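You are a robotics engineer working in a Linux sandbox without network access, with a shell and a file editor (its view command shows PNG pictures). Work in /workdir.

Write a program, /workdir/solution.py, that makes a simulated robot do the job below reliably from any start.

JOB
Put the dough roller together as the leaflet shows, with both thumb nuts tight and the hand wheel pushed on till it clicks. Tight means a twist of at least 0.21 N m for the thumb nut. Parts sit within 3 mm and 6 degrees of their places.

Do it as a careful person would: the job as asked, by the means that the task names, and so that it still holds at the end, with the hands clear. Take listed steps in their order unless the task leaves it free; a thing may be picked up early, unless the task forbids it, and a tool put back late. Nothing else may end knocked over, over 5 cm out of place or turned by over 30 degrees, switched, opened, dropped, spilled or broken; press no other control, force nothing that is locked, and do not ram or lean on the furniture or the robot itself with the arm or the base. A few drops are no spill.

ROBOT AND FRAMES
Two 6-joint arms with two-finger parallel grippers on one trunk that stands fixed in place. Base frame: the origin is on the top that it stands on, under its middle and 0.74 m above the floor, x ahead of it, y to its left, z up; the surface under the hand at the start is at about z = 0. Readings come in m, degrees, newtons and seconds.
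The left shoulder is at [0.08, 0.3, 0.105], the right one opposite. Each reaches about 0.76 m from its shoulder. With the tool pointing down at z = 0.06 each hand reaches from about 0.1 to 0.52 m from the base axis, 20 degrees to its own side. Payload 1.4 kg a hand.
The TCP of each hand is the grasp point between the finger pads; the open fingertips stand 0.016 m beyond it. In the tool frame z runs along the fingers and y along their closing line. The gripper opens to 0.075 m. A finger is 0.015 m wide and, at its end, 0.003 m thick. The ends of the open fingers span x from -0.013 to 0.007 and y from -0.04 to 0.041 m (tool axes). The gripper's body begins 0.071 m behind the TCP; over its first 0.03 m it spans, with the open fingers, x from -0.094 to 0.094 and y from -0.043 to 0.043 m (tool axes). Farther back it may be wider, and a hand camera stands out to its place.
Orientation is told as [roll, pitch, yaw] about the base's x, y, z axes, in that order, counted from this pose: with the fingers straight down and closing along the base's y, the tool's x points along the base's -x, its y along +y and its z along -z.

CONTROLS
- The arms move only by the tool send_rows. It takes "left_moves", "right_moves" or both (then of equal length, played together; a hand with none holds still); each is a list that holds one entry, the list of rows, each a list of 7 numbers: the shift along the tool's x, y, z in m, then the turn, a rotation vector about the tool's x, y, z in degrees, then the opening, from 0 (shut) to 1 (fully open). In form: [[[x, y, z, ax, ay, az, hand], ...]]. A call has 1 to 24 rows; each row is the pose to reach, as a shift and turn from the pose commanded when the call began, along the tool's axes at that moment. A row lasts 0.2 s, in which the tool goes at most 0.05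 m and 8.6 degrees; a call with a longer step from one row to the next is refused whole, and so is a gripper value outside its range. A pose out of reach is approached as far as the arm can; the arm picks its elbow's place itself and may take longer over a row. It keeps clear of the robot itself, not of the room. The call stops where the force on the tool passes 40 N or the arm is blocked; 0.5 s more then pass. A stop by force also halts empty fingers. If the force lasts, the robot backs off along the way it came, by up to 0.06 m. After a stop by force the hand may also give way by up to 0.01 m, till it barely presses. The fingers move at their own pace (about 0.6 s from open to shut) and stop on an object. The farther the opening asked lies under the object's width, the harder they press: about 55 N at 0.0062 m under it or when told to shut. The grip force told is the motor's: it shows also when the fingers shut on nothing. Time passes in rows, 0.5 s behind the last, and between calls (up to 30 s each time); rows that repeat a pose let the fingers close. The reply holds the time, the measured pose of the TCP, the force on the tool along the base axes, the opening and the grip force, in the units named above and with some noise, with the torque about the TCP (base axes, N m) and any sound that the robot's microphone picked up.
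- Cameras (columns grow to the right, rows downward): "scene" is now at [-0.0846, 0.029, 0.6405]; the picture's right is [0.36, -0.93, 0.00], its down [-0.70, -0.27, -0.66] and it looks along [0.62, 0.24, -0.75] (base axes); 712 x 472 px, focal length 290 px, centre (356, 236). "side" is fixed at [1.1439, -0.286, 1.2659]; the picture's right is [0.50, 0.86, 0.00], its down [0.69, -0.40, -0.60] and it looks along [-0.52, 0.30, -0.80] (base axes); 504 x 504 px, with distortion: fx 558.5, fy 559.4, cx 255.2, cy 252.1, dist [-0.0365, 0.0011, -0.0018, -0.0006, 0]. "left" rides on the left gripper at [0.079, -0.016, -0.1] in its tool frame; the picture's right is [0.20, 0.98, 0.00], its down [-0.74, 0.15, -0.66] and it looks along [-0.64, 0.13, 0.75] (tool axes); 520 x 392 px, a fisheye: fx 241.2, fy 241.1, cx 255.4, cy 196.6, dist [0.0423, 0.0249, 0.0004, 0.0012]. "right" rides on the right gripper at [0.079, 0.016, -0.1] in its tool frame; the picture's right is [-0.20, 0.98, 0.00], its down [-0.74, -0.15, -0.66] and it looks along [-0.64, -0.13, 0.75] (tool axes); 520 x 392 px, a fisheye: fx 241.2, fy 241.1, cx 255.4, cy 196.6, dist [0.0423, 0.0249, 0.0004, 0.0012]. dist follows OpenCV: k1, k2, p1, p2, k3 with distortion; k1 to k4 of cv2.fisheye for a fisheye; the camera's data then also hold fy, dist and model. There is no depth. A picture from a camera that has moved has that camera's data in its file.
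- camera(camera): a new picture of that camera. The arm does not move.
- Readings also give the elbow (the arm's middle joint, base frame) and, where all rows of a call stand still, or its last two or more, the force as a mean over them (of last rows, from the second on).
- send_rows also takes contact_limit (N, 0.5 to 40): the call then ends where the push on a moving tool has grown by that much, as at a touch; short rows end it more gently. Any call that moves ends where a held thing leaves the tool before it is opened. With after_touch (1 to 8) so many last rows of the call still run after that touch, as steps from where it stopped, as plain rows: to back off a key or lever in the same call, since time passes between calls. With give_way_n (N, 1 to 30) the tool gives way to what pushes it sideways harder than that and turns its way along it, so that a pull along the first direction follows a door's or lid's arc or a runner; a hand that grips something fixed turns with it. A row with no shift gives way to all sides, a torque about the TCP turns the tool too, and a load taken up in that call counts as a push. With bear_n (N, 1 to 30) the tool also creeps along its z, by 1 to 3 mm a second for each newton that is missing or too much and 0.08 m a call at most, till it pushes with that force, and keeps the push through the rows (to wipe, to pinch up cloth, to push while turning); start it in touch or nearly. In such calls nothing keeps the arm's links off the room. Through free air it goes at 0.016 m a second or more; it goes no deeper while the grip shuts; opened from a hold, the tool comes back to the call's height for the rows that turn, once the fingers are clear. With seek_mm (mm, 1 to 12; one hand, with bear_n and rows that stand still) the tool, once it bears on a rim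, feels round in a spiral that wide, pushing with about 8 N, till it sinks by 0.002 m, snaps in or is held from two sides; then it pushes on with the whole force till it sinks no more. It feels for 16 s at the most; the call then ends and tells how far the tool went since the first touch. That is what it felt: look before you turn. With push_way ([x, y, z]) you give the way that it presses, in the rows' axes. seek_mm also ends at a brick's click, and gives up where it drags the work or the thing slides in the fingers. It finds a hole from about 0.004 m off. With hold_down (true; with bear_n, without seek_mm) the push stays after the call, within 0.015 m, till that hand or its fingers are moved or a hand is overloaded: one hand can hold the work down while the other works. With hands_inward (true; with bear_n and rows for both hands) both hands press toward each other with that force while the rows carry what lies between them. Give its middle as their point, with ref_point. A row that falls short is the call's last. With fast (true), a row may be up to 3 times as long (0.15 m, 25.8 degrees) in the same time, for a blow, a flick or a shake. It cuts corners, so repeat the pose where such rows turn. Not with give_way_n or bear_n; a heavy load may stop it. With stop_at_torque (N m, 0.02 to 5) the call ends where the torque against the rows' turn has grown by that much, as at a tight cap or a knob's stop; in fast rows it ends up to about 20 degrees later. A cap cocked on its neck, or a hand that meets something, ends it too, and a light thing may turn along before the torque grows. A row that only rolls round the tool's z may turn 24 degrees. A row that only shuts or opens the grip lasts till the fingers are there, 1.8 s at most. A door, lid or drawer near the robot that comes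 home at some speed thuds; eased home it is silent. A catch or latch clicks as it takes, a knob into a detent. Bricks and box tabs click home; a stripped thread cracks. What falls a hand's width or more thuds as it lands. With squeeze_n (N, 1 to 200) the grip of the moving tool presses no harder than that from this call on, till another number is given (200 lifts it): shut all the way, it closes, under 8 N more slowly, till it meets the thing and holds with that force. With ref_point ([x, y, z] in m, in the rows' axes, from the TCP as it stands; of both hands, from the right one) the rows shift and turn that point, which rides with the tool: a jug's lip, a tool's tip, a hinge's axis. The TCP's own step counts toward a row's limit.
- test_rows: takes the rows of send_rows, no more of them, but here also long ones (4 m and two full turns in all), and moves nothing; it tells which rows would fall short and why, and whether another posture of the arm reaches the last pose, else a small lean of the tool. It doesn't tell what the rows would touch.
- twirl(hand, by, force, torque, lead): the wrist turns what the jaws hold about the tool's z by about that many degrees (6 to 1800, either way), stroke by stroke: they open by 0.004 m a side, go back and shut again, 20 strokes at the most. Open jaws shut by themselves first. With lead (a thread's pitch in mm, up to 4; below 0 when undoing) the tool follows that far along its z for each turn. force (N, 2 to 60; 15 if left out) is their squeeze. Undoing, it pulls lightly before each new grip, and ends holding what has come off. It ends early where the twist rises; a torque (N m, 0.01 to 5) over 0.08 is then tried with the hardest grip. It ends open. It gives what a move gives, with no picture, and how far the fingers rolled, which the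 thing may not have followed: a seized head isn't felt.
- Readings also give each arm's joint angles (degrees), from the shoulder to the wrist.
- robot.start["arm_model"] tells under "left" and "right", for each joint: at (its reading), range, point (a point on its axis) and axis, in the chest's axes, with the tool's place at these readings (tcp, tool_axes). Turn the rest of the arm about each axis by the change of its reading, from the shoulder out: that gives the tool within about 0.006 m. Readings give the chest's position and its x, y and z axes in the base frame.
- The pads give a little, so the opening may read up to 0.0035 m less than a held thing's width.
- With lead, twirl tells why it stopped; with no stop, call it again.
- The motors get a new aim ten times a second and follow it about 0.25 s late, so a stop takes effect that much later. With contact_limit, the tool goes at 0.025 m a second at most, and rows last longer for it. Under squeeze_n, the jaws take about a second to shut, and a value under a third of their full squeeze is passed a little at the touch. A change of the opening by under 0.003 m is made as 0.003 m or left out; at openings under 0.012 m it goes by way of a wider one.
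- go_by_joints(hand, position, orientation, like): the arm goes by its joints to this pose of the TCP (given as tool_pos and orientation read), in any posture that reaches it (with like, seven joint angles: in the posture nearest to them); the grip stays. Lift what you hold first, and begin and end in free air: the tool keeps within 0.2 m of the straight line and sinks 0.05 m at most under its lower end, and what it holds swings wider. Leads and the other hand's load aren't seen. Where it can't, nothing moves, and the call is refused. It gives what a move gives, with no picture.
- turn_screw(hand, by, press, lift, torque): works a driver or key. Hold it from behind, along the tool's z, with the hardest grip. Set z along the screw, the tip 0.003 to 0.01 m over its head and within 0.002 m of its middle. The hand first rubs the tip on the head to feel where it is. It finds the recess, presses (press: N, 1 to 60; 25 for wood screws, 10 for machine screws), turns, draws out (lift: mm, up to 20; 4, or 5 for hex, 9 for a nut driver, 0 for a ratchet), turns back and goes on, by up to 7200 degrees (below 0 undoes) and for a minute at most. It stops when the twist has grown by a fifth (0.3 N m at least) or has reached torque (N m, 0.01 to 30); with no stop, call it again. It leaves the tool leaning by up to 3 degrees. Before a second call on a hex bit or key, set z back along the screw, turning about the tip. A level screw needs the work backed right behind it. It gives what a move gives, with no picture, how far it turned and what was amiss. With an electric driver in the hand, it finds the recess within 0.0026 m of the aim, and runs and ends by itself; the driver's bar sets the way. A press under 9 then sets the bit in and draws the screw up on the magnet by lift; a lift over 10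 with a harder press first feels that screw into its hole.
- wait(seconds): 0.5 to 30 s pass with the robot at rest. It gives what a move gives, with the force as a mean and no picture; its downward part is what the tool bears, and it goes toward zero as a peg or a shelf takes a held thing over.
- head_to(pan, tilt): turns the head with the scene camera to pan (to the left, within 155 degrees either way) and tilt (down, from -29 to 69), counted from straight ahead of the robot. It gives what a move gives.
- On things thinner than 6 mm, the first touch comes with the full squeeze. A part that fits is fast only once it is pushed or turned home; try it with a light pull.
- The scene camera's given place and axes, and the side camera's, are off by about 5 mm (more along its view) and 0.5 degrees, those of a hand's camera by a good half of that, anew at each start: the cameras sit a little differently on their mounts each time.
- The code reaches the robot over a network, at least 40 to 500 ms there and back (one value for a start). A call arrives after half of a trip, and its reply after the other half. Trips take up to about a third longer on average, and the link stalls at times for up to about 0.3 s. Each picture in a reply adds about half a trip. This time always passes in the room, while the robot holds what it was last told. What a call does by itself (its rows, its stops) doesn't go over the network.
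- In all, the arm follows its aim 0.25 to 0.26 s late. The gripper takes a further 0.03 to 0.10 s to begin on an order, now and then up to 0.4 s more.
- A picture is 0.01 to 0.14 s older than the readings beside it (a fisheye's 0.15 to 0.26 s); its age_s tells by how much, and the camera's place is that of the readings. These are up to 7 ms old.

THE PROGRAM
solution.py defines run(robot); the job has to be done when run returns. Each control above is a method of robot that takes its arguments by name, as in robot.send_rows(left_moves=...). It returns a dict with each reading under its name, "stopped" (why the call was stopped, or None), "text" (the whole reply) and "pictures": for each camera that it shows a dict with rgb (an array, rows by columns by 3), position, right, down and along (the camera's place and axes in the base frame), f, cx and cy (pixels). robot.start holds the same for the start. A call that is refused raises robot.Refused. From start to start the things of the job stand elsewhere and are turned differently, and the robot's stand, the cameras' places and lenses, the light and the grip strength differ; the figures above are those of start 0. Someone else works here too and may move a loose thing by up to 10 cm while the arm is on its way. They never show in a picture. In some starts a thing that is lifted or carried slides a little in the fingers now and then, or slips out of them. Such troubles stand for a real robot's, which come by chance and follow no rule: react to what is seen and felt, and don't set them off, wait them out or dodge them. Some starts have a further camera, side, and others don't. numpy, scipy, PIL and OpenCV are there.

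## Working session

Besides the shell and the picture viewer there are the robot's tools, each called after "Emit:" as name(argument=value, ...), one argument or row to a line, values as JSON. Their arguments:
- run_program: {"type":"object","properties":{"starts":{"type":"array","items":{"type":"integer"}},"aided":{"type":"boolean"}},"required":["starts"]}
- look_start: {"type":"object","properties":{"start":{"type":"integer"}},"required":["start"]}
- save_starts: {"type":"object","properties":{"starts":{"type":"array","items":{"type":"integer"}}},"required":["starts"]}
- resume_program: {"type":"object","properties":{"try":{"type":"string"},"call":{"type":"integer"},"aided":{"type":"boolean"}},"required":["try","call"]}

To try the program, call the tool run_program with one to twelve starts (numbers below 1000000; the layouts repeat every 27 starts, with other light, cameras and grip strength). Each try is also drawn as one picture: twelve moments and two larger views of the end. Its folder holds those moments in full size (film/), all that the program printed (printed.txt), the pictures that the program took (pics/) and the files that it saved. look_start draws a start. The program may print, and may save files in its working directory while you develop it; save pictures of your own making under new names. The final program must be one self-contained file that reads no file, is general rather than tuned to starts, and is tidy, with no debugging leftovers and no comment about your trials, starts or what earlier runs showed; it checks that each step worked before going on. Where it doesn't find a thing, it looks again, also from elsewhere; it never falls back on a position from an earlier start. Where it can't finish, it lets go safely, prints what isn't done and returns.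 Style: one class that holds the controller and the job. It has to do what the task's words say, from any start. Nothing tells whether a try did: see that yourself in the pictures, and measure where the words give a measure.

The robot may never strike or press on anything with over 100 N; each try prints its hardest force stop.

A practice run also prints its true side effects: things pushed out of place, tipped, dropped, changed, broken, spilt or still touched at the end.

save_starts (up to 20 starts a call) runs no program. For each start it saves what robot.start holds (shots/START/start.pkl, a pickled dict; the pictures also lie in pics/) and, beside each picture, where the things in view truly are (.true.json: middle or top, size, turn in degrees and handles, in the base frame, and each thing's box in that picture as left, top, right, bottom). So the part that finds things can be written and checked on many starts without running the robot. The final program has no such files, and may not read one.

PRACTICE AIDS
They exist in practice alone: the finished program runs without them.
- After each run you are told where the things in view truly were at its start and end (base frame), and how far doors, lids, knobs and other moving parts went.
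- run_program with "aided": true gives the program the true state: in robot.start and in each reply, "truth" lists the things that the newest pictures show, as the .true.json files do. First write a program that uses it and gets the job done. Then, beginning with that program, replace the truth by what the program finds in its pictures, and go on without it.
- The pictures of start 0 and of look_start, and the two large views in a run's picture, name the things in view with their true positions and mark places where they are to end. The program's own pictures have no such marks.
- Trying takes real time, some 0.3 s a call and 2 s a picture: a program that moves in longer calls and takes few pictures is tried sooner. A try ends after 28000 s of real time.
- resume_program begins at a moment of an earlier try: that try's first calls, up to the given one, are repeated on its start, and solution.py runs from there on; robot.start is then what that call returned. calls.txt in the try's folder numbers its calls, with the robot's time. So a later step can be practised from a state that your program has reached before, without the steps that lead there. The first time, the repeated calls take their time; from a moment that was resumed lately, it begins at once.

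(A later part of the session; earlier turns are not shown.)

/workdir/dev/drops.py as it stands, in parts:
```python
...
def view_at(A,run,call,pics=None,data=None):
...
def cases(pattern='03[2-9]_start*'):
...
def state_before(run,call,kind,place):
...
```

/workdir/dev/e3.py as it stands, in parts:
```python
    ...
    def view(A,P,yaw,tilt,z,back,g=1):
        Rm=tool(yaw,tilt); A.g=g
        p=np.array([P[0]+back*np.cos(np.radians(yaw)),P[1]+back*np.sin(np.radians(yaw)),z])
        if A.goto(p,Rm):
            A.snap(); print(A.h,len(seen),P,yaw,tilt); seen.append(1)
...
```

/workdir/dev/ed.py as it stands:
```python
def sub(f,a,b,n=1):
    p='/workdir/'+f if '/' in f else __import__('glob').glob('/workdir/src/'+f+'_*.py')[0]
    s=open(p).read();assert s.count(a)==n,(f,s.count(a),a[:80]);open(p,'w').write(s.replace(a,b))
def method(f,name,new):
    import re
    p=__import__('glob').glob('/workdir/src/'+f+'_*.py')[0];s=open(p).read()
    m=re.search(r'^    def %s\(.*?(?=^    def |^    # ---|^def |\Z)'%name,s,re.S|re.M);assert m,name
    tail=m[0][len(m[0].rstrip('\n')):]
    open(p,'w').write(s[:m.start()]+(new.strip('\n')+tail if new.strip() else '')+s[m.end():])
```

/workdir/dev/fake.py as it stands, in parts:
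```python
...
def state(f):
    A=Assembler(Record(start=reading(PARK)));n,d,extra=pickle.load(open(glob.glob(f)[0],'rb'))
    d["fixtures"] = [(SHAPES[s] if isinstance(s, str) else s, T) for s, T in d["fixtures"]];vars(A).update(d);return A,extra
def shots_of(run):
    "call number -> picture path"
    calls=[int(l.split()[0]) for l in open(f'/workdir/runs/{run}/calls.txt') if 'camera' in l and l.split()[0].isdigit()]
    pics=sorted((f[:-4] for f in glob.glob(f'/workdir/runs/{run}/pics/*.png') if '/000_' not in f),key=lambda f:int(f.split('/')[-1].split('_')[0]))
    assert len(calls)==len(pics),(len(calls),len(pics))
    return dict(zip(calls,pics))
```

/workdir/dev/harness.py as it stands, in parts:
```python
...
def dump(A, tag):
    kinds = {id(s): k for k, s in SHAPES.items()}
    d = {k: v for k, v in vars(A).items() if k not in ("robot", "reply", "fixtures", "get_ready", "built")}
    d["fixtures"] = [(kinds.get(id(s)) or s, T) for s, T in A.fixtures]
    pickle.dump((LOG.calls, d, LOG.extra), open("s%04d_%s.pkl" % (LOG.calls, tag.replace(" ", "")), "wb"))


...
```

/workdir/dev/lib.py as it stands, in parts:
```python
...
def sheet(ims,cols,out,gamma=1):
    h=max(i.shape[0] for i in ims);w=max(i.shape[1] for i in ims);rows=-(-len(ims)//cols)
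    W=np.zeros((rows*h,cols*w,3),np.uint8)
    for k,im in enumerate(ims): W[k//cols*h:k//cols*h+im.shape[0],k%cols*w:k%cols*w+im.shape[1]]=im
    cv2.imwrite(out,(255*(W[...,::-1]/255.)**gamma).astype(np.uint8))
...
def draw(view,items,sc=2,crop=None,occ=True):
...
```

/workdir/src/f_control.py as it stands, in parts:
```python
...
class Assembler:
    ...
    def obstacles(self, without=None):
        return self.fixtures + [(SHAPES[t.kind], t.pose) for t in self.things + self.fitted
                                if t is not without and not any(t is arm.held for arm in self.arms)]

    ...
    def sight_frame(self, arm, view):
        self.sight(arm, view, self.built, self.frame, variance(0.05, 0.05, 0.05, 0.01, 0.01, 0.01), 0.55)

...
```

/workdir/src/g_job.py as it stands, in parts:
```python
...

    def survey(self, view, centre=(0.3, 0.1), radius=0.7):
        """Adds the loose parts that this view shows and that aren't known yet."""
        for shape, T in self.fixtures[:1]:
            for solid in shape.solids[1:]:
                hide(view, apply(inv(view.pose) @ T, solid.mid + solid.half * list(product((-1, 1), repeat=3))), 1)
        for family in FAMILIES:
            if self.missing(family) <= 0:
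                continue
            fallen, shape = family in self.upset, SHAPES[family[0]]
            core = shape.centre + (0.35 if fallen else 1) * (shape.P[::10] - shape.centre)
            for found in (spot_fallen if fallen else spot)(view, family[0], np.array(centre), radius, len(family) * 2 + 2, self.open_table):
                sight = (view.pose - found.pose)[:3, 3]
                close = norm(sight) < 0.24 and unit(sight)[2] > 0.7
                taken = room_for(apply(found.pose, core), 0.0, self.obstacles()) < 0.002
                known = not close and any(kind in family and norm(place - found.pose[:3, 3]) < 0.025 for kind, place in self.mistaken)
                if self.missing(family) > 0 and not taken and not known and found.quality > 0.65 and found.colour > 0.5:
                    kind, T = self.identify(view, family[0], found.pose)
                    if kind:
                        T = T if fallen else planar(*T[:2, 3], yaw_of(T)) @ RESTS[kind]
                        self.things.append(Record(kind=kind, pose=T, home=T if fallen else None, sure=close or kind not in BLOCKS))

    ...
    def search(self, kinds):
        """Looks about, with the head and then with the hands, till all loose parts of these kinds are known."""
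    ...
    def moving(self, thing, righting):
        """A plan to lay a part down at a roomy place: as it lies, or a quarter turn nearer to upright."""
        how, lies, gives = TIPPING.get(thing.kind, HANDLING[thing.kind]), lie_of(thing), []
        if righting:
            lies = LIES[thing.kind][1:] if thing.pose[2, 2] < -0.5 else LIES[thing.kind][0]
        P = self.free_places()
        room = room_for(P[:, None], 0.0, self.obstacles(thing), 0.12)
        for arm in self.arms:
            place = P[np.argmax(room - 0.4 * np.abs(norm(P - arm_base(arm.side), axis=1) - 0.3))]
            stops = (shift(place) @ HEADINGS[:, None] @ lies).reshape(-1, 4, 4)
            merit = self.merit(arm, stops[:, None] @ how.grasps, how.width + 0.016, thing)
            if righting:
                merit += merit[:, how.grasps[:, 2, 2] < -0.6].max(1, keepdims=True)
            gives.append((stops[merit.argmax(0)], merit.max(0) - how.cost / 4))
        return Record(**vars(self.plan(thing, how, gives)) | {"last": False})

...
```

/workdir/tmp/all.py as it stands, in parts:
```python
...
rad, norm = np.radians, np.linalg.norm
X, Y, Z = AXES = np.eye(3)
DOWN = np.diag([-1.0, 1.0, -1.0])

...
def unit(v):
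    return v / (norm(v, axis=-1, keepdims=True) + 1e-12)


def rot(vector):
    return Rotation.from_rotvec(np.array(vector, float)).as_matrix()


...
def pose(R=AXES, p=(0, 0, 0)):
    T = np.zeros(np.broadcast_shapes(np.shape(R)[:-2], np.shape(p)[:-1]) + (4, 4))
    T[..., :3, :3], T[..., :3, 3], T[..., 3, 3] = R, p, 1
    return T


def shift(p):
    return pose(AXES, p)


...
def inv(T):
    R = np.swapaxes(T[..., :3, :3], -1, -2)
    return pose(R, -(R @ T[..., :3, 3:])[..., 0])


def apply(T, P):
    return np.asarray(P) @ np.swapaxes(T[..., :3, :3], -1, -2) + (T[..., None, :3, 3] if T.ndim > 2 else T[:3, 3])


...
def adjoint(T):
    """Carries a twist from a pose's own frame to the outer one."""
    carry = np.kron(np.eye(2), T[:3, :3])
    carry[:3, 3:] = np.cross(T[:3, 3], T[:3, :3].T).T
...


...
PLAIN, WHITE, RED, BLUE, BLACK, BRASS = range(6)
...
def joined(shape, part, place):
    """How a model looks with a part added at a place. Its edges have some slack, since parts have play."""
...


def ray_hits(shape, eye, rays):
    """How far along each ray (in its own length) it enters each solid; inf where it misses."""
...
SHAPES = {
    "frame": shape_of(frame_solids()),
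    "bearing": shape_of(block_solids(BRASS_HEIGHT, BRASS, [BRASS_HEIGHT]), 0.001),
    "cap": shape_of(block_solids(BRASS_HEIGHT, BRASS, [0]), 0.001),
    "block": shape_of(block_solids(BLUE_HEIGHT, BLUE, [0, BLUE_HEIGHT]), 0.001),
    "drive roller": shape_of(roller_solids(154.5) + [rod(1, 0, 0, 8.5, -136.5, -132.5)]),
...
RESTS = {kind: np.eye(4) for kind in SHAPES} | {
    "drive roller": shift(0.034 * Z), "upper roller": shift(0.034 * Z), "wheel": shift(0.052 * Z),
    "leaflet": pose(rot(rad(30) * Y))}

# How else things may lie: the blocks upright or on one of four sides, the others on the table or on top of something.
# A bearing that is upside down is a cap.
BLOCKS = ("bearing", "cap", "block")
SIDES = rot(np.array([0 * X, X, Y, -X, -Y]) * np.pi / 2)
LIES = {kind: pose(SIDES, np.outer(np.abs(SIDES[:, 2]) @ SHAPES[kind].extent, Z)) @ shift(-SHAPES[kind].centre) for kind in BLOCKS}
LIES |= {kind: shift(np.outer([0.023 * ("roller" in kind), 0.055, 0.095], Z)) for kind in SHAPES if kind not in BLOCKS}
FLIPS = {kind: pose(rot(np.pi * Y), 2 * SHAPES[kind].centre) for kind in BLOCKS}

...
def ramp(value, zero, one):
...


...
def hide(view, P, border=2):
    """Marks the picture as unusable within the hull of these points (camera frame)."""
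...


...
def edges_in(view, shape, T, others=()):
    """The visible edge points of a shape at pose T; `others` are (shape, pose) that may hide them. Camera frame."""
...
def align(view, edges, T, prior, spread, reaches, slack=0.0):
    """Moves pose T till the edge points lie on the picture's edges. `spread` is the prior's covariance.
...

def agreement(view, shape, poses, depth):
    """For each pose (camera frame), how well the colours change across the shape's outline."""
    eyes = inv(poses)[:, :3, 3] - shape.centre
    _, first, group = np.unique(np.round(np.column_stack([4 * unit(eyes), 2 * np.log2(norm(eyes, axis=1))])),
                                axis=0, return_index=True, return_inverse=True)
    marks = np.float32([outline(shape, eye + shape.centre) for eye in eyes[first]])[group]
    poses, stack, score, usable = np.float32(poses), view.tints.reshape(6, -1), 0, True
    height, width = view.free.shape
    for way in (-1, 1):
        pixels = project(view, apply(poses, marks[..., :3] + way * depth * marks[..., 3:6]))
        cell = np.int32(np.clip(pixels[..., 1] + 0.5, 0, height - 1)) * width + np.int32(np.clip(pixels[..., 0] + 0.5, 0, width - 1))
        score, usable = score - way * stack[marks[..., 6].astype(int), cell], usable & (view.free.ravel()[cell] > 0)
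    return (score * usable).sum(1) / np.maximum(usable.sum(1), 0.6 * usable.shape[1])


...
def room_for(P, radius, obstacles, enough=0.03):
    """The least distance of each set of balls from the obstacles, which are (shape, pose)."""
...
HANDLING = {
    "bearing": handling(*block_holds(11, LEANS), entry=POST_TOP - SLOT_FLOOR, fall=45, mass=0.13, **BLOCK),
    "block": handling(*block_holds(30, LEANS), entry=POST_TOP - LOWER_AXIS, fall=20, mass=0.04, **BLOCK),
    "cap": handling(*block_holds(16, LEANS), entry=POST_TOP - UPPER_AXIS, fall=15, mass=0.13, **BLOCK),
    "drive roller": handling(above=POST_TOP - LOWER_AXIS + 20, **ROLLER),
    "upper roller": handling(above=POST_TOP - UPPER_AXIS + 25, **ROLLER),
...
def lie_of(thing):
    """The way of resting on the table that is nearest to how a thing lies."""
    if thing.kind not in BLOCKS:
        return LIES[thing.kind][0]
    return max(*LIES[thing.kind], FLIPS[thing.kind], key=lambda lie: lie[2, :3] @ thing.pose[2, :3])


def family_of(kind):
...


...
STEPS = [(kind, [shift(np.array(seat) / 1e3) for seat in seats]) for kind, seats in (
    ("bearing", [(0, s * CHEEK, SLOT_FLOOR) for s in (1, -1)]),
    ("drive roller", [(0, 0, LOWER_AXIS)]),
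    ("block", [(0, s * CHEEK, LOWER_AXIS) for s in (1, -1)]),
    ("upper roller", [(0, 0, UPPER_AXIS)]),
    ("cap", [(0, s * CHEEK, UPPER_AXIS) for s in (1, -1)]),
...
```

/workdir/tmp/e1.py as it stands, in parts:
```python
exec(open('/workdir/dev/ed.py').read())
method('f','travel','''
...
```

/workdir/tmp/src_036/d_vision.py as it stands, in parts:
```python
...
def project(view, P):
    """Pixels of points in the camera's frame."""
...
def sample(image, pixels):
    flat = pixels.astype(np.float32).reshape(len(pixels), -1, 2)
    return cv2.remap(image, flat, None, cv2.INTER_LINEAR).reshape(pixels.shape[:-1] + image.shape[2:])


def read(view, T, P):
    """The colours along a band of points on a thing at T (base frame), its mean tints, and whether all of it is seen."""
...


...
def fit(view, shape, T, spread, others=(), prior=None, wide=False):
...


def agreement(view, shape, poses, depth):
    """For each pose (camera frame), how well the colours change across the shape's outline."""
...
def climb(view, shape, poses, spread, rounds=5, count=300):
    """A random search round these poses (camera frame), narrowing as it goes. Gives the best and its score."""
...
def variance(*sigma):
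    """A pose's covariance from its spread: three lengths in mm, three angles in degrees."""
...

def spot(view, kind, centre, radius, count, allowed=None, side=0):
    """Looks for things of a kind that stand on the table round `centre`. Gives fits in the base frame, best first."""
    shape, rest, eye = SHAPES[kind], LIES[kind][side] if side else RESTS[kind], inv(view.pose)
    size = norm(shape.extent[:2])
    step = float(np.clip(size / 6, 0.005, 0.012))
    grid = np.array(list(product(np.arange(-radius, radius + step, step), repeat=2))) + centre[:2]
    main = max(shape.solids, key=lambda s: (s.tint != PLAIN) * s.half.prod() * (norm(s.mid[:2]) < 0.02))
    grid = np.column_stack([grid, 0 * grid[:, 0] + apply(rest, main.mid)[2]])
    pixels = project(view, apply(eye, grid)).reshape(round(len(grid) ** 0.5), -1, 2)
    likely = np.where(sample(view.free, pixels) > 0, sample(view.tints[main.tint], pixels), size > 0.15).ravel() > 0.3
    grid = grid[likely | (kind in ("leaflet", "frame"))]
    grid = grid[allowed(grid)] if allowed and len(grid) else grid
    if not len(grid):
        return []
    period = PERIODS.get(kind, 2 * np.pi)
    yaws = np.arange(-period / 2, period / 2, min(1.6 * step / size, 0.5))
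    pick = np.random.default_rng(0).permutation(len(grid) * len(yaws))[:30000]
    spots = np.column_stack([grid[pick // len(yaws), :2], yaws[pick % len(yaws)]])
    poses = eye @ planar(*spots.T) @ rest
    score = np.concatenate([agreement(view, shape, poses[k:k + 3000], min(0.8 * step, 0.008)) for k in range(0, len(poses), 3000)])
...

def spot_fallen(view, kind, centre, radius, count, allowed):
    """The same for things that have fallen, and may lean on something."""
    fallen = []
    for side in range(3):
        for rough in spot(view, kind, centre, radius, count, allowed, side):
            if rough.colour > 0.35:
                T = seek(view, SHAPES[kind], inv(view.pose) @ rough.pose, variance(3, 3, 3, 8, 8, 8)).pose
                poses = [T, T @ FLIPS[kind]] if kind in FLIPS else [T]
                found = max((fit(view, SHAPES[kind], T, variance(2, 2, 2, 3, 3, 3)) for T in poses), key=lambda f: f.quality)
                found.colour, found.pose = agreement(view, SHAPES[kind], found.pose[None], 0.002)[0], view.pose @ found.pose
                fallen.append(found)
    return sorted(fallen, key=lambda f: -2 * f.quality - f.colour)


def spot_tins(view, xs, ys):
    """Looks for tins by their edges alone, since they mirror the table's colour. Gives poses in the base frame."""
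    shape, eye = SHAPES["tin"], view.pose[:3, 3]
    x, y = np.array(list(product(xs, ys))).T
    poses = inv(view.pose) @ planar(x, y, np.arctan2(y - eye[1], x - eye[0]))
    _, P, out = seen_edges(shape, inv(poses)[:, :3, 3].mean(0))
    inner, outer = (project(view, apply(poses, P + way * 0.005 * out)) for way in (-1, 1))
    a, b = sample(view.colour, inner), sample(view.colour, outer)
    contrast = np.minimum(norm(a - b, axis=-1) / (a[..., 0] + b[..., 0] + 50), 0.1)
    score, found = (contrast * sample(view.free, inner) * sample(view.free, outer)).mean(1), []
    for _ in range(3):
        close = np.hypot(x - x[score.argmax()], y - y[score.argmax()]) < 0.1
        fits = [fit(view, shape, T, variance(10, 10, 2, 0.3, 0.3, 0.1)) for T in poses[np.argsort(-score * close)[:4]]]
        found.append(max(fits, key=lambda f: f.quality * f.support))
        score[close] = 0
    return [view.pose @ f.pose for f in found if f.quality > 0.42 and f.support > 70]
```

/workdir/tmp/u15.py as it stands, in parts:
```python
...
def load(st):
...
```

```bash
cd /workdir; cat > tmp/e2.py <<'E'
exec(open('/workdir/dev/ed.py').read())
import re
p='/workdir/src/d_vision.py';s=open(p).read()
a,b=s.index('def spot_fallen'),s.index('def spot_tins')
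s=s[:a]+'''def relief(P, obstacles):
    """How high the obstacles stand at these places on the table."""
    heights = np.zeros(len(P))
    for z in np.arange(0.003, 0.17, 0.003):
        heights[room_for(P[:, None] + z * Z, 0.0, obstacles, 0.002) < 0.001] = z
    return heights


def tumbled(kind, count, random):
    """Ways in which a thing may come to lie, about its middle: on a face, and half of the time leaning."""
    shape = SHAPES[kind]
    lean = random.normal(size=(count, 3)) * np.minimum(0.02 / shape.extent[[1, 0, 2]], 0.5) * random.integers(2, size=(count, 1))
    R = rot(np.outer(random.uniform(0, 2 * np.pi, count), Z)) @ rot(lean) @ random.choice(LIES[kind][:, :3, :3], count)
    return pose(R, -R @ shape.centre)


def spot_fallen(view, kind, centre, radius, obstacles):
    """The same for things that have fallen, and may lie or lean on the obstacles."""
    shape, eye, random, found = SHAPES[kind], inv(view.pose), np.random.default_rng(0), []
    main, steps = main_solid(shape), np.arange(-radius, radius, 0.004)
    grid = np.array(list(product(steps + centre[0], steps + centre[1], [0])))
    ground = np.float32(relief(grid, obstacles)).reshape(len(steps), -1)
    top = cv2.dilate(ground, np.ones([int(shape.extent.max() / 0.002)] * 2))
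    likely = np.max([tinted(view, grid + (z.reshape(-1, 1) + 0.012) * Z, main.tint) for z in np.linspace(ground, top, 5)], 0) > 0.3
    weight = (likely + 1e-9) / (1 + (2 * norm((grid - centre)[:, :2], axis=1) / radius) ** 2) ** 2
    poses = shift(random.choice(grid, 100000, p=weight / weight.sum())) @ tumbled(kind, 100000, random)
    P = apply(np.float32(poses), np.float32(shape.P[::len(shape.P) // 40]))
    poses[:, 2, 3] += (sample(ground, (P - grid[0])[..., 1::-1] / 0.004) - P[..., 2]).max(1)
    inside = tinted(view, apply(poses, main.mid + 0.7 * main.half * CORNERS), main.tint).mean(1)
    poses = eye @ poses[np.argsort(-inside)[:30000]]
    score = np.concatenate([agreement(view, shape, part, 0.004) for part in np.split(poses, 10)])
    middles, screens = apply(poses, shape.centre[None])[:, 0], [(other, eye @ T) for other, T in obstacles]
    about, turn = adjoint(shift(shape.centre)), np.minimum(0.3 / shape.extent[[1, 0, 1]], 12)
    spread = about @ variance(4, 4, 4, *turn) @ about.T
    while len(found) < 6 and score.max() > 0.2:
        close = norm(np.cross(middles, unit(middles[score.argmax()])), axis=1) < 0.03
        tries, left = [], np.where(close, score, -1)
        while len(tries) < 8 and left.max() > 0.6 * score.max():
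            T = climb(view, shape, poses[[left.argmax()]], spread, 4, 150)[0]
            tries += [fit(view, shape, start, spread, screens) for start in (poses[left.argmax()], T)]
            left[np.abs((poses[:, :3, :3] * T[:3, :3]).sum(1)).min(1) > 0.94] = -1
        best = max(tries, key=lambda f: f.quality + agreement(view, shape, f.pose[None], 0.002)[0])
        best = max((fit(view, shape, T, spread, screens) for T in (best.pose, best.pose @ FLIPS[kind])), key=lambda f: f.quality)
        best.colour, best.pose = agreement(view, shape, best.pose[None], 0.002)[0], view.pose @ best.pose
        found.append(best)
        score[close] = -1
    return sorted(found, key=lambda f: -2 * f.quality - f.colour)


'''+s[b:]
open(p,'w').write(s)
sub('d','''def spot(view, kind, centre, radius, count, allowed=None, side=0):''','''def main_solid(shape):
    return max(shape.solids, key=lambda s: (s.tint != PLAIN) * s.half.prod() * (norm(s.mid[:2]) < 0.02))


def tinted(view, P, tint, hidden=0):
    """How much the picture has a tint at these points (base frame)."""
    pixels = project(view, apply(inv(view.pose), P))
    return np.where(sample(view.free, pixels) > 0, sample(view.tints[tint], pixels), hidden)


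def spot(view, kind, centre, radius, count, allowed=None):''')
sub('d','LIES[kind][side] if side else RESTS[kind]','RESTS[kind]')
sub('d','''    main = max(shape.solids, key=lambda s: (s.tint != PLAIN) * s.half.prod() * (norm(s.mid[:2]) < 0.02))
    grid = np.col''','''    main = main_solid(shape)
    grid = np.col''')
sub('d','''    pixels = project(view, apply(eye, grid)).reshape(round(len(grid) ** 0.5), -1, 2)
    likely = np.where(sample(view.free, pixels) > 0, sample(view.tints[main.tint], pixels), size > 0.15).ravel() > 0.3
    grid = grid[likely | (kind in ("leaflet", "frame"))]
''','''    grid = grid[(tinted(view, grid, main.tint, size > 0.15) > 0.3) | (kind in ("leaflet", "frame"))]
''')
sub('d','''    flat = pixels.astype(np.float32).reshape(len(pixels), -1, 2)
    return cv2.remap(image, flat, None, cv2.INTER_LINEAR).reshape(pixels.shape[:-1] + image.shape[2:])
''','''    flat = pixels.astype(np.float32).reshape(1, -1, 2)
    parts = [cv2.remap(image, flat[:, k:k + 30000], None, cv2.INTER_LINEAR) for k in range(0, flat.shape[1], 30000)]
    return np.hstack(parts).reshape(pixels.shape[:-1] + image.shape[2:])
''')
sub('a','''DOWN = np.diag''','''CORNERS = np.array(list(product((-1, 1), repeat=3)))
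DOWN = np.diag''')
sub('g','list(product((-1, 1), repeat=3))','CORNERS')
sub('c','''# How else things may lie: the blocks upright or on one of four sides, the others on the table or on top of something.
# A bearing that is upside down is a cap.''','''# How things may lie on the bare table: the blocks upright, on one of four sides, or upside down.
# A bearing that is upside down is a cap.''')
sub('c','[0 * X, X, Y, -X, -Y]','[0 * X, X, Y, -X, -Y, 2 * Y]')
sub('c','''shift(np.outer([0.023 * ("roller" in kind), 0.055, 0.095], Z))''','''shift([0.023 * ("roller" in kind) * Z])''')
sub('c','2 * SHAPES[kind].centre) for kind in BLOCKS}','2 * SHAPES[kind].centre) for kind in SHAPES}')
sub('e','''    if thing.kind not in BLOCKS:
        return LIES[thing.kind][0]
    return max(*LIES[thing.kind], FLIPS[thing.kind], key''','''    return max(LIES[thing.kind], key''')
sub('g','LIES[thing.kind][1:] if','LIES[thing.kind][1:5] if')
sub('g','''            for found in (spot_fallen if fallen else spot)(view, family[0], np.array(centre), radius, len(family) * 2 + 2, self.open_table):
''','''            for found in (spot_fallen(view, family[0], centre, radius, self.obstacles()) if fallen else
                          spot(view, family[0], centre, radius, len(family) * 2 + 2, self.open_table)):
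''')
sub('g','centre=(0.3, 0.1), radius','centre=np.array([0.3, 0.1, 0]), radius')
E
python3 tmp/e2.py
cat > tmp/y3.py <<'E'
exec(open('/workdir/dev/drops.py').read())
np.set_printoptions(precision=2)
C=pickle.load(open('tmp/cases.pkl','rb'));C[3]=C[3][:4]+([884,886],)
ims=[]
for i in map(int,sys.argv[1:]):
    run,call,kind,place,ks=C[i];A,t=state_before(run,call,kind,place);P=shots_of(run);data=pickle.load(open(f'/workdir/runs/{run}/data.pkl','rb'))
    for k in ks:
        arm,v=view_at(A,run,k,P,data)
        if arm: A.sight_frame(arm,v)
        t0=time.time();k0=family_of(kind)[0]
        F=spot_fallen(v,k0,place,.22,A.obstacles())
        print(i,run,kind,k,'%.1fs'%(time.time()-t0),' | '.join('q%.2f n%d c%.2f %s up%s'%(f.quality,f.support,f.colour,(apply(f.pose,SHAPES[k0].centre)*1e3).round(),f.pose[2,:3]) for f in F[:2]))
        ims.append(draw(v,[(SHAPES[k0],inv(v.pose)@f.pose) for f in F[:2]],1,occ=False))
sheet(ims,3,'tmp/m.png')
E
python3 tmp/y3.py 3 9 21 44
```

```text
3 033_start63 plate 884 2.5s q0.71 n86 c0.66 [585. 284. 172.] up[ 0.3  -0.05  0.95] | q0.51 n108 c0.62 [535. 198.  23.] up[0.48 0.   0.88]
3 033_start63 plate 886 1.8s q0.59 n191 c0.73 [484. 189.  88.] up[0.   0.04 1.  ] | q0.54 n97 c0.53 [468. 121. 183.] up[ 0.17 -0.01  0.99]
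9 036_start78 bearing 29 2.3s q0.65 n87 c0.63 [536. 339.  96.] up[ 0.65  0.74 -0.18] | q0.44 n28 c0.50 [468. 491.  11.] up[ 0.89 -0.37  0.27]
9 036_start78 bearing 31 1.9s q1.00 n25 c0.26 [407. 320.  69.] up[-1.    0.   -0.05] | q0.44 n24 c0.58 [514. 394.  44.] up[ 0.76 -0.65  0.07]
9 036_start78 bearing 33 1.7s q0.63 n80 c0.64 [354. 430.  33.] up[-0.14 -0.83 -0.54] | q0.60 n110 c0.47 [520. 346.  48.] up[-0.15 -0.99 -0.04]
21 036_start81 cap 292 1.7s q0.88 n154 c0.72 [375.  68.  19.] up[ 0.42 -0.03 -0.91] | q0.51 n36 c0.64 [364. -32.  27.] up[0.69 0.69 0.2 ]
21 036_start81 cap 294 1.9s q0.87 n147 c0.71 [376.  67.  18.] up[ 0.4  -0.03 -0.91] | q0.52 n69 c0.56 [356. -39.  23.] up[0.22 0.93 0.29]
21 036_start81 cap 299 1.8s q0.50 n69 c0.66 [368.  67.  29.] up[0.24 0.97 0.07] | q0.61 n52 c0.42 [428. 341. 150.] up[-0.89 -0.17 -0.43]
44 036_start88 bearing 32 1.7s q0.65 n95 c0.50 [429. 168.  31.] up[-0.07 -0.97 -0.24] | q0.37 n32 c0.54 [324. 298.  63.] up[-0.26 -0.59  0.76]
44 036_start88 bearing 36 1.7s q0.64 n58 c0.63 [587. 173.  30.] up[-0.05 -0.13  0.99] | q0.46 n54 c0.56 [446.  64.  23.] up[-0.56 -0.76  0.34]
44 036_start88 bearing 41 1.5s q0.70 n64 c0.42 [587. 185.  29.] up[-0.08 -0.23 -0.97] | q0.63 n105 c0.34 [491. 182. 152.] up[ 0.13 -0.03  0.99]
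```

View /workdir/tmp/m.png

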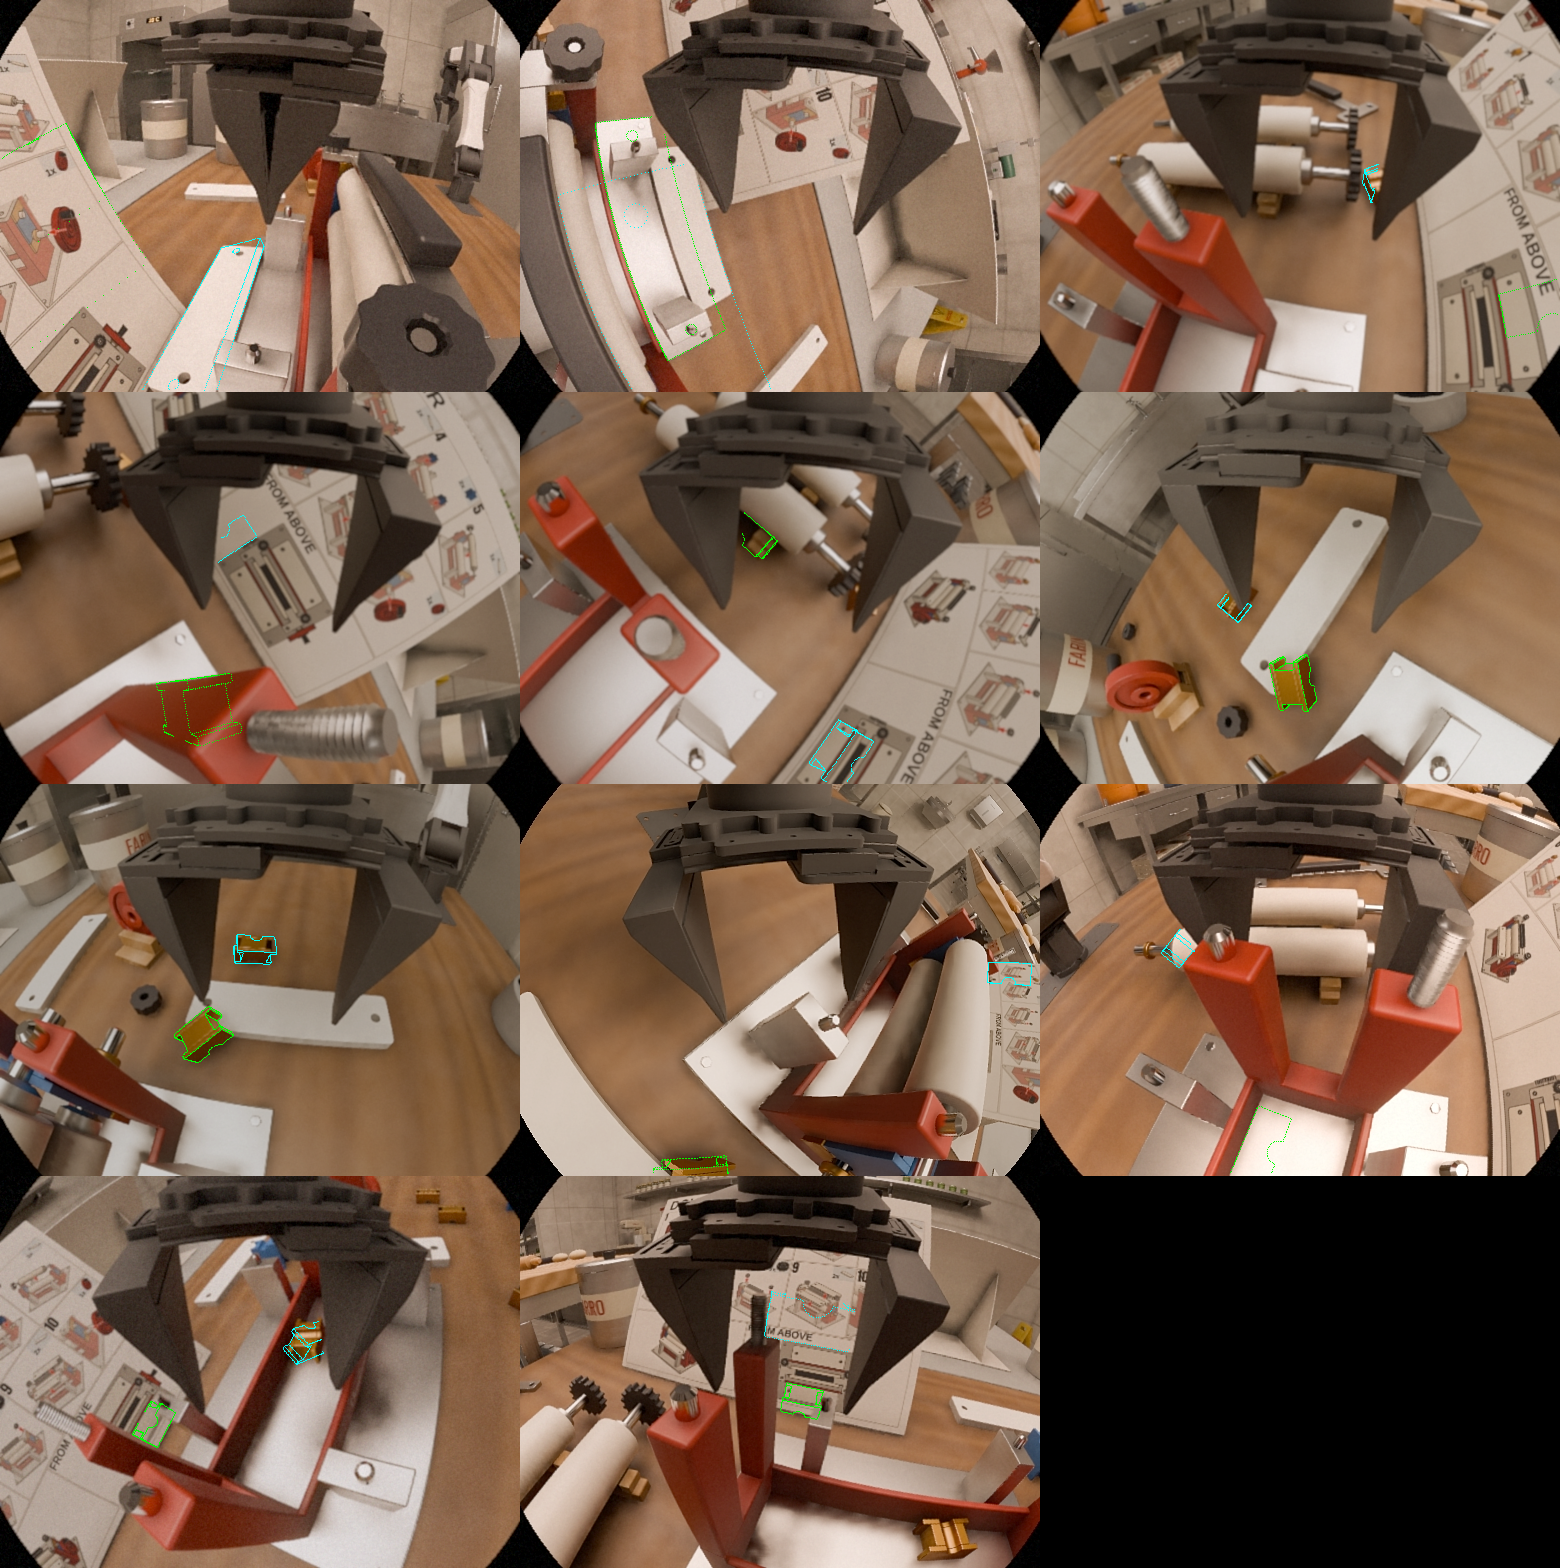

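```bash
cd /workdir; cat > tmp/y4.py <<'E'
exec(open('/workdir/dev/drops.py').read())
C=pickle.load(open('tmp/cases.pkl','rb'));C[3]=C[3][:4]+([884,886],)
ims=[]
for i,k in ((44,36),(44,41),(9,33),(40,306)):
    run,call,kind,place,ks=C[i];A,t=state_before(run,call,kind,place)
    arm,v=view_at(A,run,k)
    r,g,b=np.moveaxis(np.log(cv2.GaussianBlur(v.rgb.astype(np.float32),(0,0),.8)+25),-1,0);red,yel=1.6*(r-g),1.2*((r+g)/2-b)
    ims+=[v.rgb[::-1,::-1],np.uint8(255*v.tints[BRASS][::-1,::-1,None].repeat(3,2)),np.uint8(255*np.clip(np.stack([red,yel,yel-red],-1),0,1))[::-1,::-1]]
sheet([cv2.resize(i,None,fx=.7,fy=.7,interpolation=cv2.INTER_AREA) for i in ims],3,'tmp/m.png')
E
python3 tmp/y4.py
```

```text
(no output)
```

View /workdir/tmp/m.png

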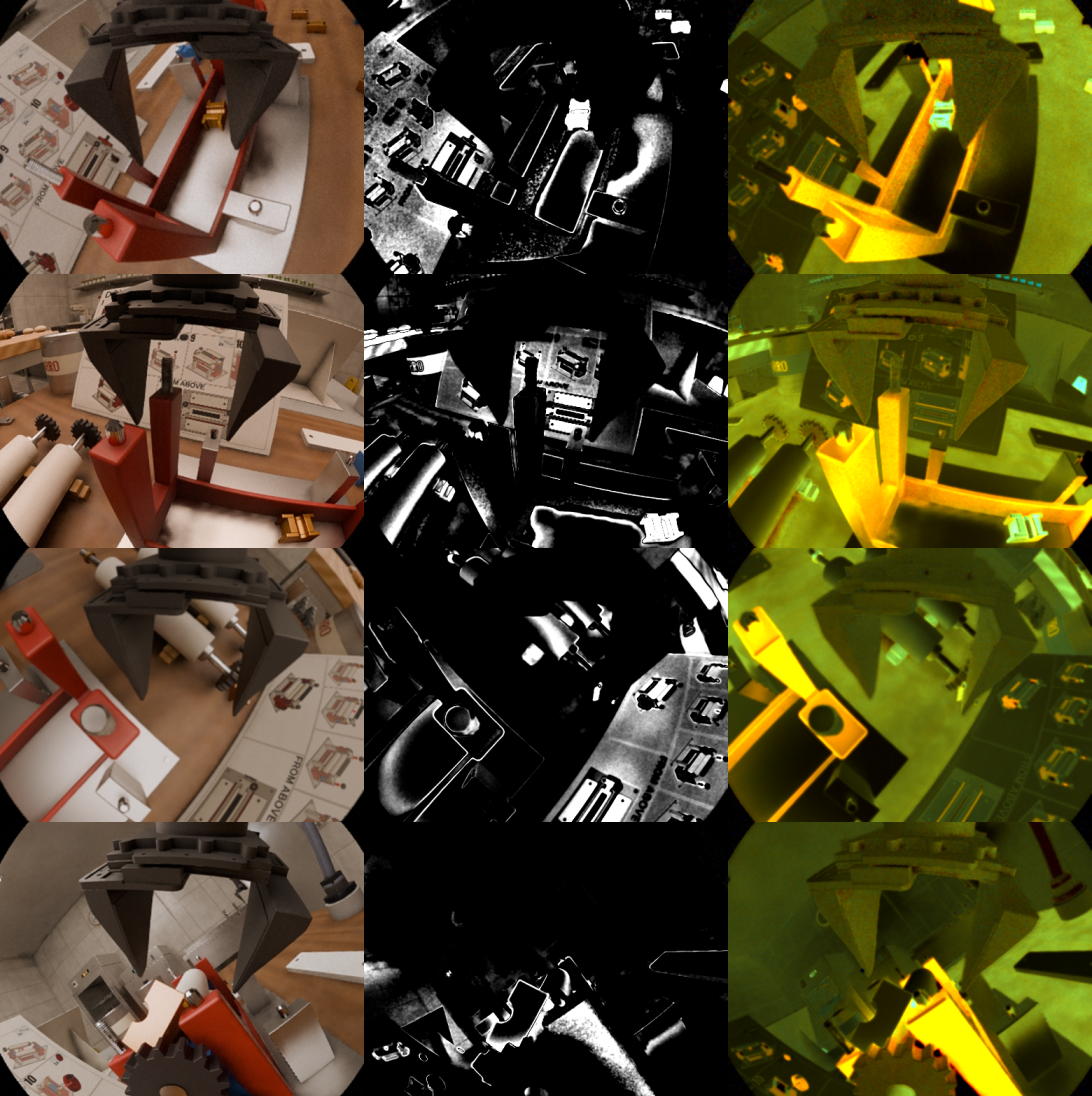

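```bash
cd /workdir; cat > tmp/e3.py <<'E'
exec(open('/workdir/dev/ed.py').read())
sub('d','''def agreement(view''','''def showing_through(view, shape, T, behind, where):
    """How well those edges of a known model show that a thing at T would hide. Camera frame."""
    edges = edges_in(view, behind, where)
    hidden = ray_hits(shape, inv(T)[:3, 3], apply(where, edges[0]) @ T[:3, :3]).min(1) < 0.98
    found = align(view, [rows[hidden] for rows in edges], where, where, variance(0.2, 0.2, 0.2, 0.05, 0.05, 0.05), [1.5])
    return found.quality * ramp(found.support, 0, 15)


def agreement(view''')
E
python3 tmp/e3.py
cat > tmp/y5.py <<'E'
exec(open('/workdir/dev/drops.py').read())
np.set_printoptions(precision=2)
out=[]
def colour(v,sh,T,others):
    m=main_solid(sh);P=apply(T,m.mid+m.half*np.random.default_rng(0).uniform(-.9,.9,(200,3)));h=ray_hits(sh,inv(T)[:3,3],P@T[:3,:3]).min(1);P=P*h[:,None]
    ok=np.ones(len(P),bool)
    for o,w in others: ok&=ray_hits(o,inv(w)[:3,3],P@w[:3,:3]).min(1)>.997
    t=tinted(v,apply(v.pose,P),m.tint,np.nan)[ok];t=t[np.isfinite(t)]
    return t.mean() if len(t) else np.nan
for f in sorted(glob.glob('runs/03[236]_start*/log.txt'))[int(sys.argv[1])::2]:
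    run=f.split('/')[-2];L=open(f).read().splitlines();P=shots_of(run);data=pickle.load(open(f'runs/{run}/data.pkl','rb'))
    fs=sorted(glob.glob(f'runs/{run}/s[0-9]*.pkl'))
    for i,l in enumerate(L):
        if '=====' in l: m=re.search(r'===== (.*) \[(.*)\]',l);kind=m[1];seat=shift(np.array(m[2].split(),float)/1e3)
        if 'check True' in l:
            call=int(l.split()[0]);nxt=[g for g in fs if int(g.split('/')[-1][1:5])>=call]
            if not nxt or int(nxt[0].split('/')[-1][1:5])!=call: continue
            A,_=state(nxt[0]);t=A.fitted.pop()
            for g in A.fitted: A.built=joined(A.built,SHAPES[g.kind],(inv(A.frame)@g.pose)[:3,3])
            arm,v=view_at(A,run,call,P,data);eye=inv(v.pose)
            todo=[(k,s) for k,ss in STEPS for s in ss][len(A.fitted)+1:]
            for j,(k,T) in enumerate([(t.kind,shift(HANDLING[t.kind].loose*Z)@t.pose)]+[(k,A.frame@s) for k,s in todo[:2]]):
                others=A.screens(None,v,None);sh=SHAPES[k]
                F=fit(v,sh,eye@T,variance(.8,.8,3,2,2,1),others)
                if F.support>15: out.append((run,call,k,j==0,F.quality,F.support,showing_through(v,sh,F.pose,A.built,eye@A.frame),colour(v,sh,F.pose,others)))
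                if j==0: A.fitted.append(t);A.built=joined(A.built,sh,(inv(A.frame)@t.pose)[:3,3])
pickle.dump(out,open('tmp/y5_%s.pkl'%sys.argv[1],'wb'))
E
python3 tmp/y5.py 0 & python3 tmp/y5.py 1; wait
cat > tmp/y6.py <<'E'
import pickle,numpy as np
np.set_printoptions(precision=2,suppress=True,linewidth=200)
O=pickle.load(open('tmp/y5_0.pkl','rb'))+pickle.load(open('tmp/y5_1.pkl','rb'))
for k in dict.fromkeys(o[2] for o in O):
    T=[o for o in O if o[2]==k and o[3]];F=[o for o in O if o[2]==k and not o[3] and o[4]>.5]
    a=np.array([o[4:] for o in T]);print(k,len(T),'q',np.percentile(a[:,0],[0,5,50]),'through',np.percentile(a[:,2],[50,95,100]),'col',np.nanpercentile(a[:,3],[0,5,50]))
    for o in sorted(T,key=lambda o:o[4]-o[6])[:2]: print('     T',o[:2],np.array(o[4:]))
    for o in sorted(F,key=lambda o:o[6]-o[4])[:3]: print('     F',len(F),o[:2],np.array(o[4:]))
E
python3 tmp/y6.py
```

```text
bearing 66 q [0.67 0.79 0.92] through [0.45 0.72 0.94] col [0.13 0.58 0.92]
     T ('036_start83', 53) [ 0.67 83.67  0.94  0.13]
     T ('036_start86', 133) [ 0.71 78.46  0.72  0.8 ]
drive roller 32 q [0.61 0.83 0.91] through [0.01 0.53 0.54] col [0.54 0.82 0.99]
     T ('033_start72', 99) [  0.89 224.04   0.53   1.  ]
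     T ('032_start57', 108) [  0.9  228.34   0.53   0.97]
block 64 q [0.58 0.62 0.83] through [0.19 0.46 0.71] col [0.   0.01 0.36]
     T ('036_start86', 202) [  0.6  125.63   0.71   0.24]
     T ('032_start61', 179) [  0.85 139.81   0.59   0.12]
upper roller 32 q [0.66 0.7  0.86] through [0.07 0.15 0.16] col [0.89 0.93 0.99]
     T ('036_start86', 269) [  0.66 162.01   0.05   1.  ]
     T ('032_start55', 199) [  0.73 184.9    0.1    0.98]
cap 57 q [0.53 0.73 0.84] through [0.27 0.44 0.53] col [0.47 0.51 0.91]
     T ('036_start83', 263) [ 0.53 92.56  0.53  0.67]
     T ('032_start66', 322) [  0.71 110.44   0.49   0.94]
     F 17 ('032_start59', 188) [ 0.93 15.27  0.     nan]
     F 17 ('033_start63', 239) [ 0.93 18.47  0.     nan]
     F 17 ('032_start57', 237) [ 0.91 17.53  0.     nan]
bridge 24 q [0.61 0.63 0.72] through [0.18 0.31 0.43] col [0.05 0.2  0.67]
     T ('032_start62', 308) [  0.63 453.83   0.32   0.68]
     T ('033_start64', 552) [  0.61 312.52   0.22   1.  ]
nut 48 q [0.58 0.68 0.79] through [0.13 0.31 0.39] col [0.72 0.93 0.98]
     T ('033_start60', 343) [  0.75 105.46   0.32   1.  ]
     T ('036_start82', 669) [  0.83 102.77   0.39   0.98]
plate 48 q [0.53 0.65 0.86] through [0.   0.06 0.65] col [0.94 0.99 1.  ]
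     T ('033_start63', 886) [  0.53 167.05   0.65   0.94]
     T ('032_start54', 657) [  0.63 227.22   0.03   1.  ]
     F 6 ('033_start60', 343) [ 0.91 25.5   0.     nan]
     F 6 ('032_start54', 657) [ 0.66 67.7   0.36  0.  ]
     F 6 ('033_start63', 886) [ 0.63 67.85  0.4   0.96]
wheel 23 q [0.63 0.65 0.81] through [0.06 0.16 0.23] col [0.71 0.74 0.87]
     T ('032_start54', 727) [  0.64 164.38   0.23   0.87]
     T ('033_start65', 795) [  0.63 186.86   0.16   0.86]/workdir/tmp/y5.py:7: RuntimeWarning: invalid value encountered in matmul
  for o,w in others: ok&=ray_hits(o,inv(w)[:3,3],P@w[:3,:3]).min(1)>.997
/workdir/tmp/all.py:56: RuntimeWarning: invalid value encountered in matmul
  return np.asarray(P) @ np.swapaxes(T[..., :3, :3], -1, -2) + (T[..., None, :3, 3] if T.ndim > 2 else T[:3, 3])
/workdir/tmp/y5.py:7: RuntimeWarning: invalid value encountered in matmul
  for o,w in others: ok&=ray_hits(o,inv(w)[:3,3],P@w[:3,:3]).min(1)>.997
/workdir/tmp/all.py:257: RuntimeWarning: invalid value encountered in matmul
  a, b = rays ** 2 @ plane.T, rays @ (start * plane).T
/workdir/tmp/all.py:56: RuntimeWarning: invalid value encountered in matmul
  return np.asarray(P) @ np.swapaxes(T[..., :3, :3], -1, -2) + (T[..., None, :3, 3] if T.ndim > 2 else T[:3, 3])
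/workdir/tmp/all.py:257: RuntimeWarning: invalid value encountered in matmul
  a, b = rays ** 2 @ plane.T, rays @ (start * plane).T
```

```bash
cd /workdir; cat > tmp/e4.py <<'E'
exec(open('/workdir/dev/ed.py').read())
sub('d','''    edges = edges_in(view, behind, where)
    hidden = ray_hits(shape, inv''','''    edges, core = edges_in(view, behind, where), Record(**vars(shape) | {"half": shape.half - 0.0025})
    hidden = ray_hits(core, inv''')
E
python3 tmp/e4.py; time (python3 tmp/y5.py 0 2>/dev/null & python3 tmp/y5.py 1 2>/dev/null; wait); python3 tmp/y6.py
```

```text
bearing 66 q [0.67 0.79 0.92] through [0.   0.   0.87] col [0.13 0.58 0.92]
     T ('036_start83', 53) [ 0.67 83.67  0.87  0.13]
     T ('036_start86', 133) [ 0.71 78.46  0.    0.8 ]
drive roller 32 q [0.61 0.83 0.91] through [0. 0. 0.] col [0.54 0.82 0.99]
     T ('036_start83', 143) [  0.61 189.11   0.     0.98]
     T ('036_start79', 164) [  0.8  188.42   0.     1.  ]
block 64 q [0.58 0.62 0.83] through [0. 0. 0.] col [0.   0.01 0.36]
     T ('036_start83', 172) [  0.58 104.81   0.     0.36]
     T ('032_start56', 269) [  0.59 142.72   0.     0.26]
upper roller 32 q [0.66 0.7  0.86] through [0.01 0.05 0.06] col [0.89 0.93 0.99]
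     T ('036_start86', 269) [  0.66 162.01   0.     1.  ]
     T ('036_start78', 914) [  0.68 166.32   0.02   0.98]
cap 57 q [0.53 0.73 0.84] through [0.   0.14 0.45] col [0.47 0.51 0.91]
     T ('036_start83', 263) [ 0.53 92.56  0.45  0.67]
     T ('036_start83', 291) [  0.68 100.05   0.19   0.99]
     F 17 ('032_start59', 188) [ 0.93 15.27  0.     nan]
     F 17 ('033_start63', 239) [ 0.93 18.47  0.     nan]
     F 17 ('032_start57', 237) [ 0.91 17.53  0.     nan]
bridge 24 q [0.61 0.63 0.72] through [0.02 0.45 0.46] col [0.05 0.2  0.67]
     T ('033_start64', 552) [  0.61 312.52   0.36   1.  ]
     T ('033_start71', 288) [  0.71 313.     0.46   1.  ]
nut 48 q [0.58 0.68 0.79] through [0.05 0.18 0.21] col [0.72 0.93 0.98]
     T ('032_start73', 436) [ 0.58 82.82  0.01  0.98]
     T ('032_start58', 289) [ 0.75 99.25  0.18  0.96]
plate 48 q [0.53 0.65 0.86] through [0.   0.01 0.64] col [0.94 0.99 1.  ]
     T ('033_start63', 886) [  0.53 167.05   0.64   0.94]
     T ('032_start54', 657) [  0.63 227.22   0.01   1.  ]
     F 6 ('033_start60', 343) [ 0.91 25.5   0.     nan]
     F 6 ('033_start63', 886) [ 0.63 67.85  0.    0.96]
     F 6 ('032_start54', 657) [ 0.66 67.7   0.36  0.  ]
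wheel 23 q [0.63 0.65 0.81] through [0.03 0.07 0.07] col [0.71 0.74 0.87]
     T ('033_start65', 795) [  0.63 186.86   0.06   0.86]
     T ('032_start54', 727) [  0.64 164.38   0.02   0.87]
real	0m18.324s
user	0m35.328s
sys	0m0.923s
```

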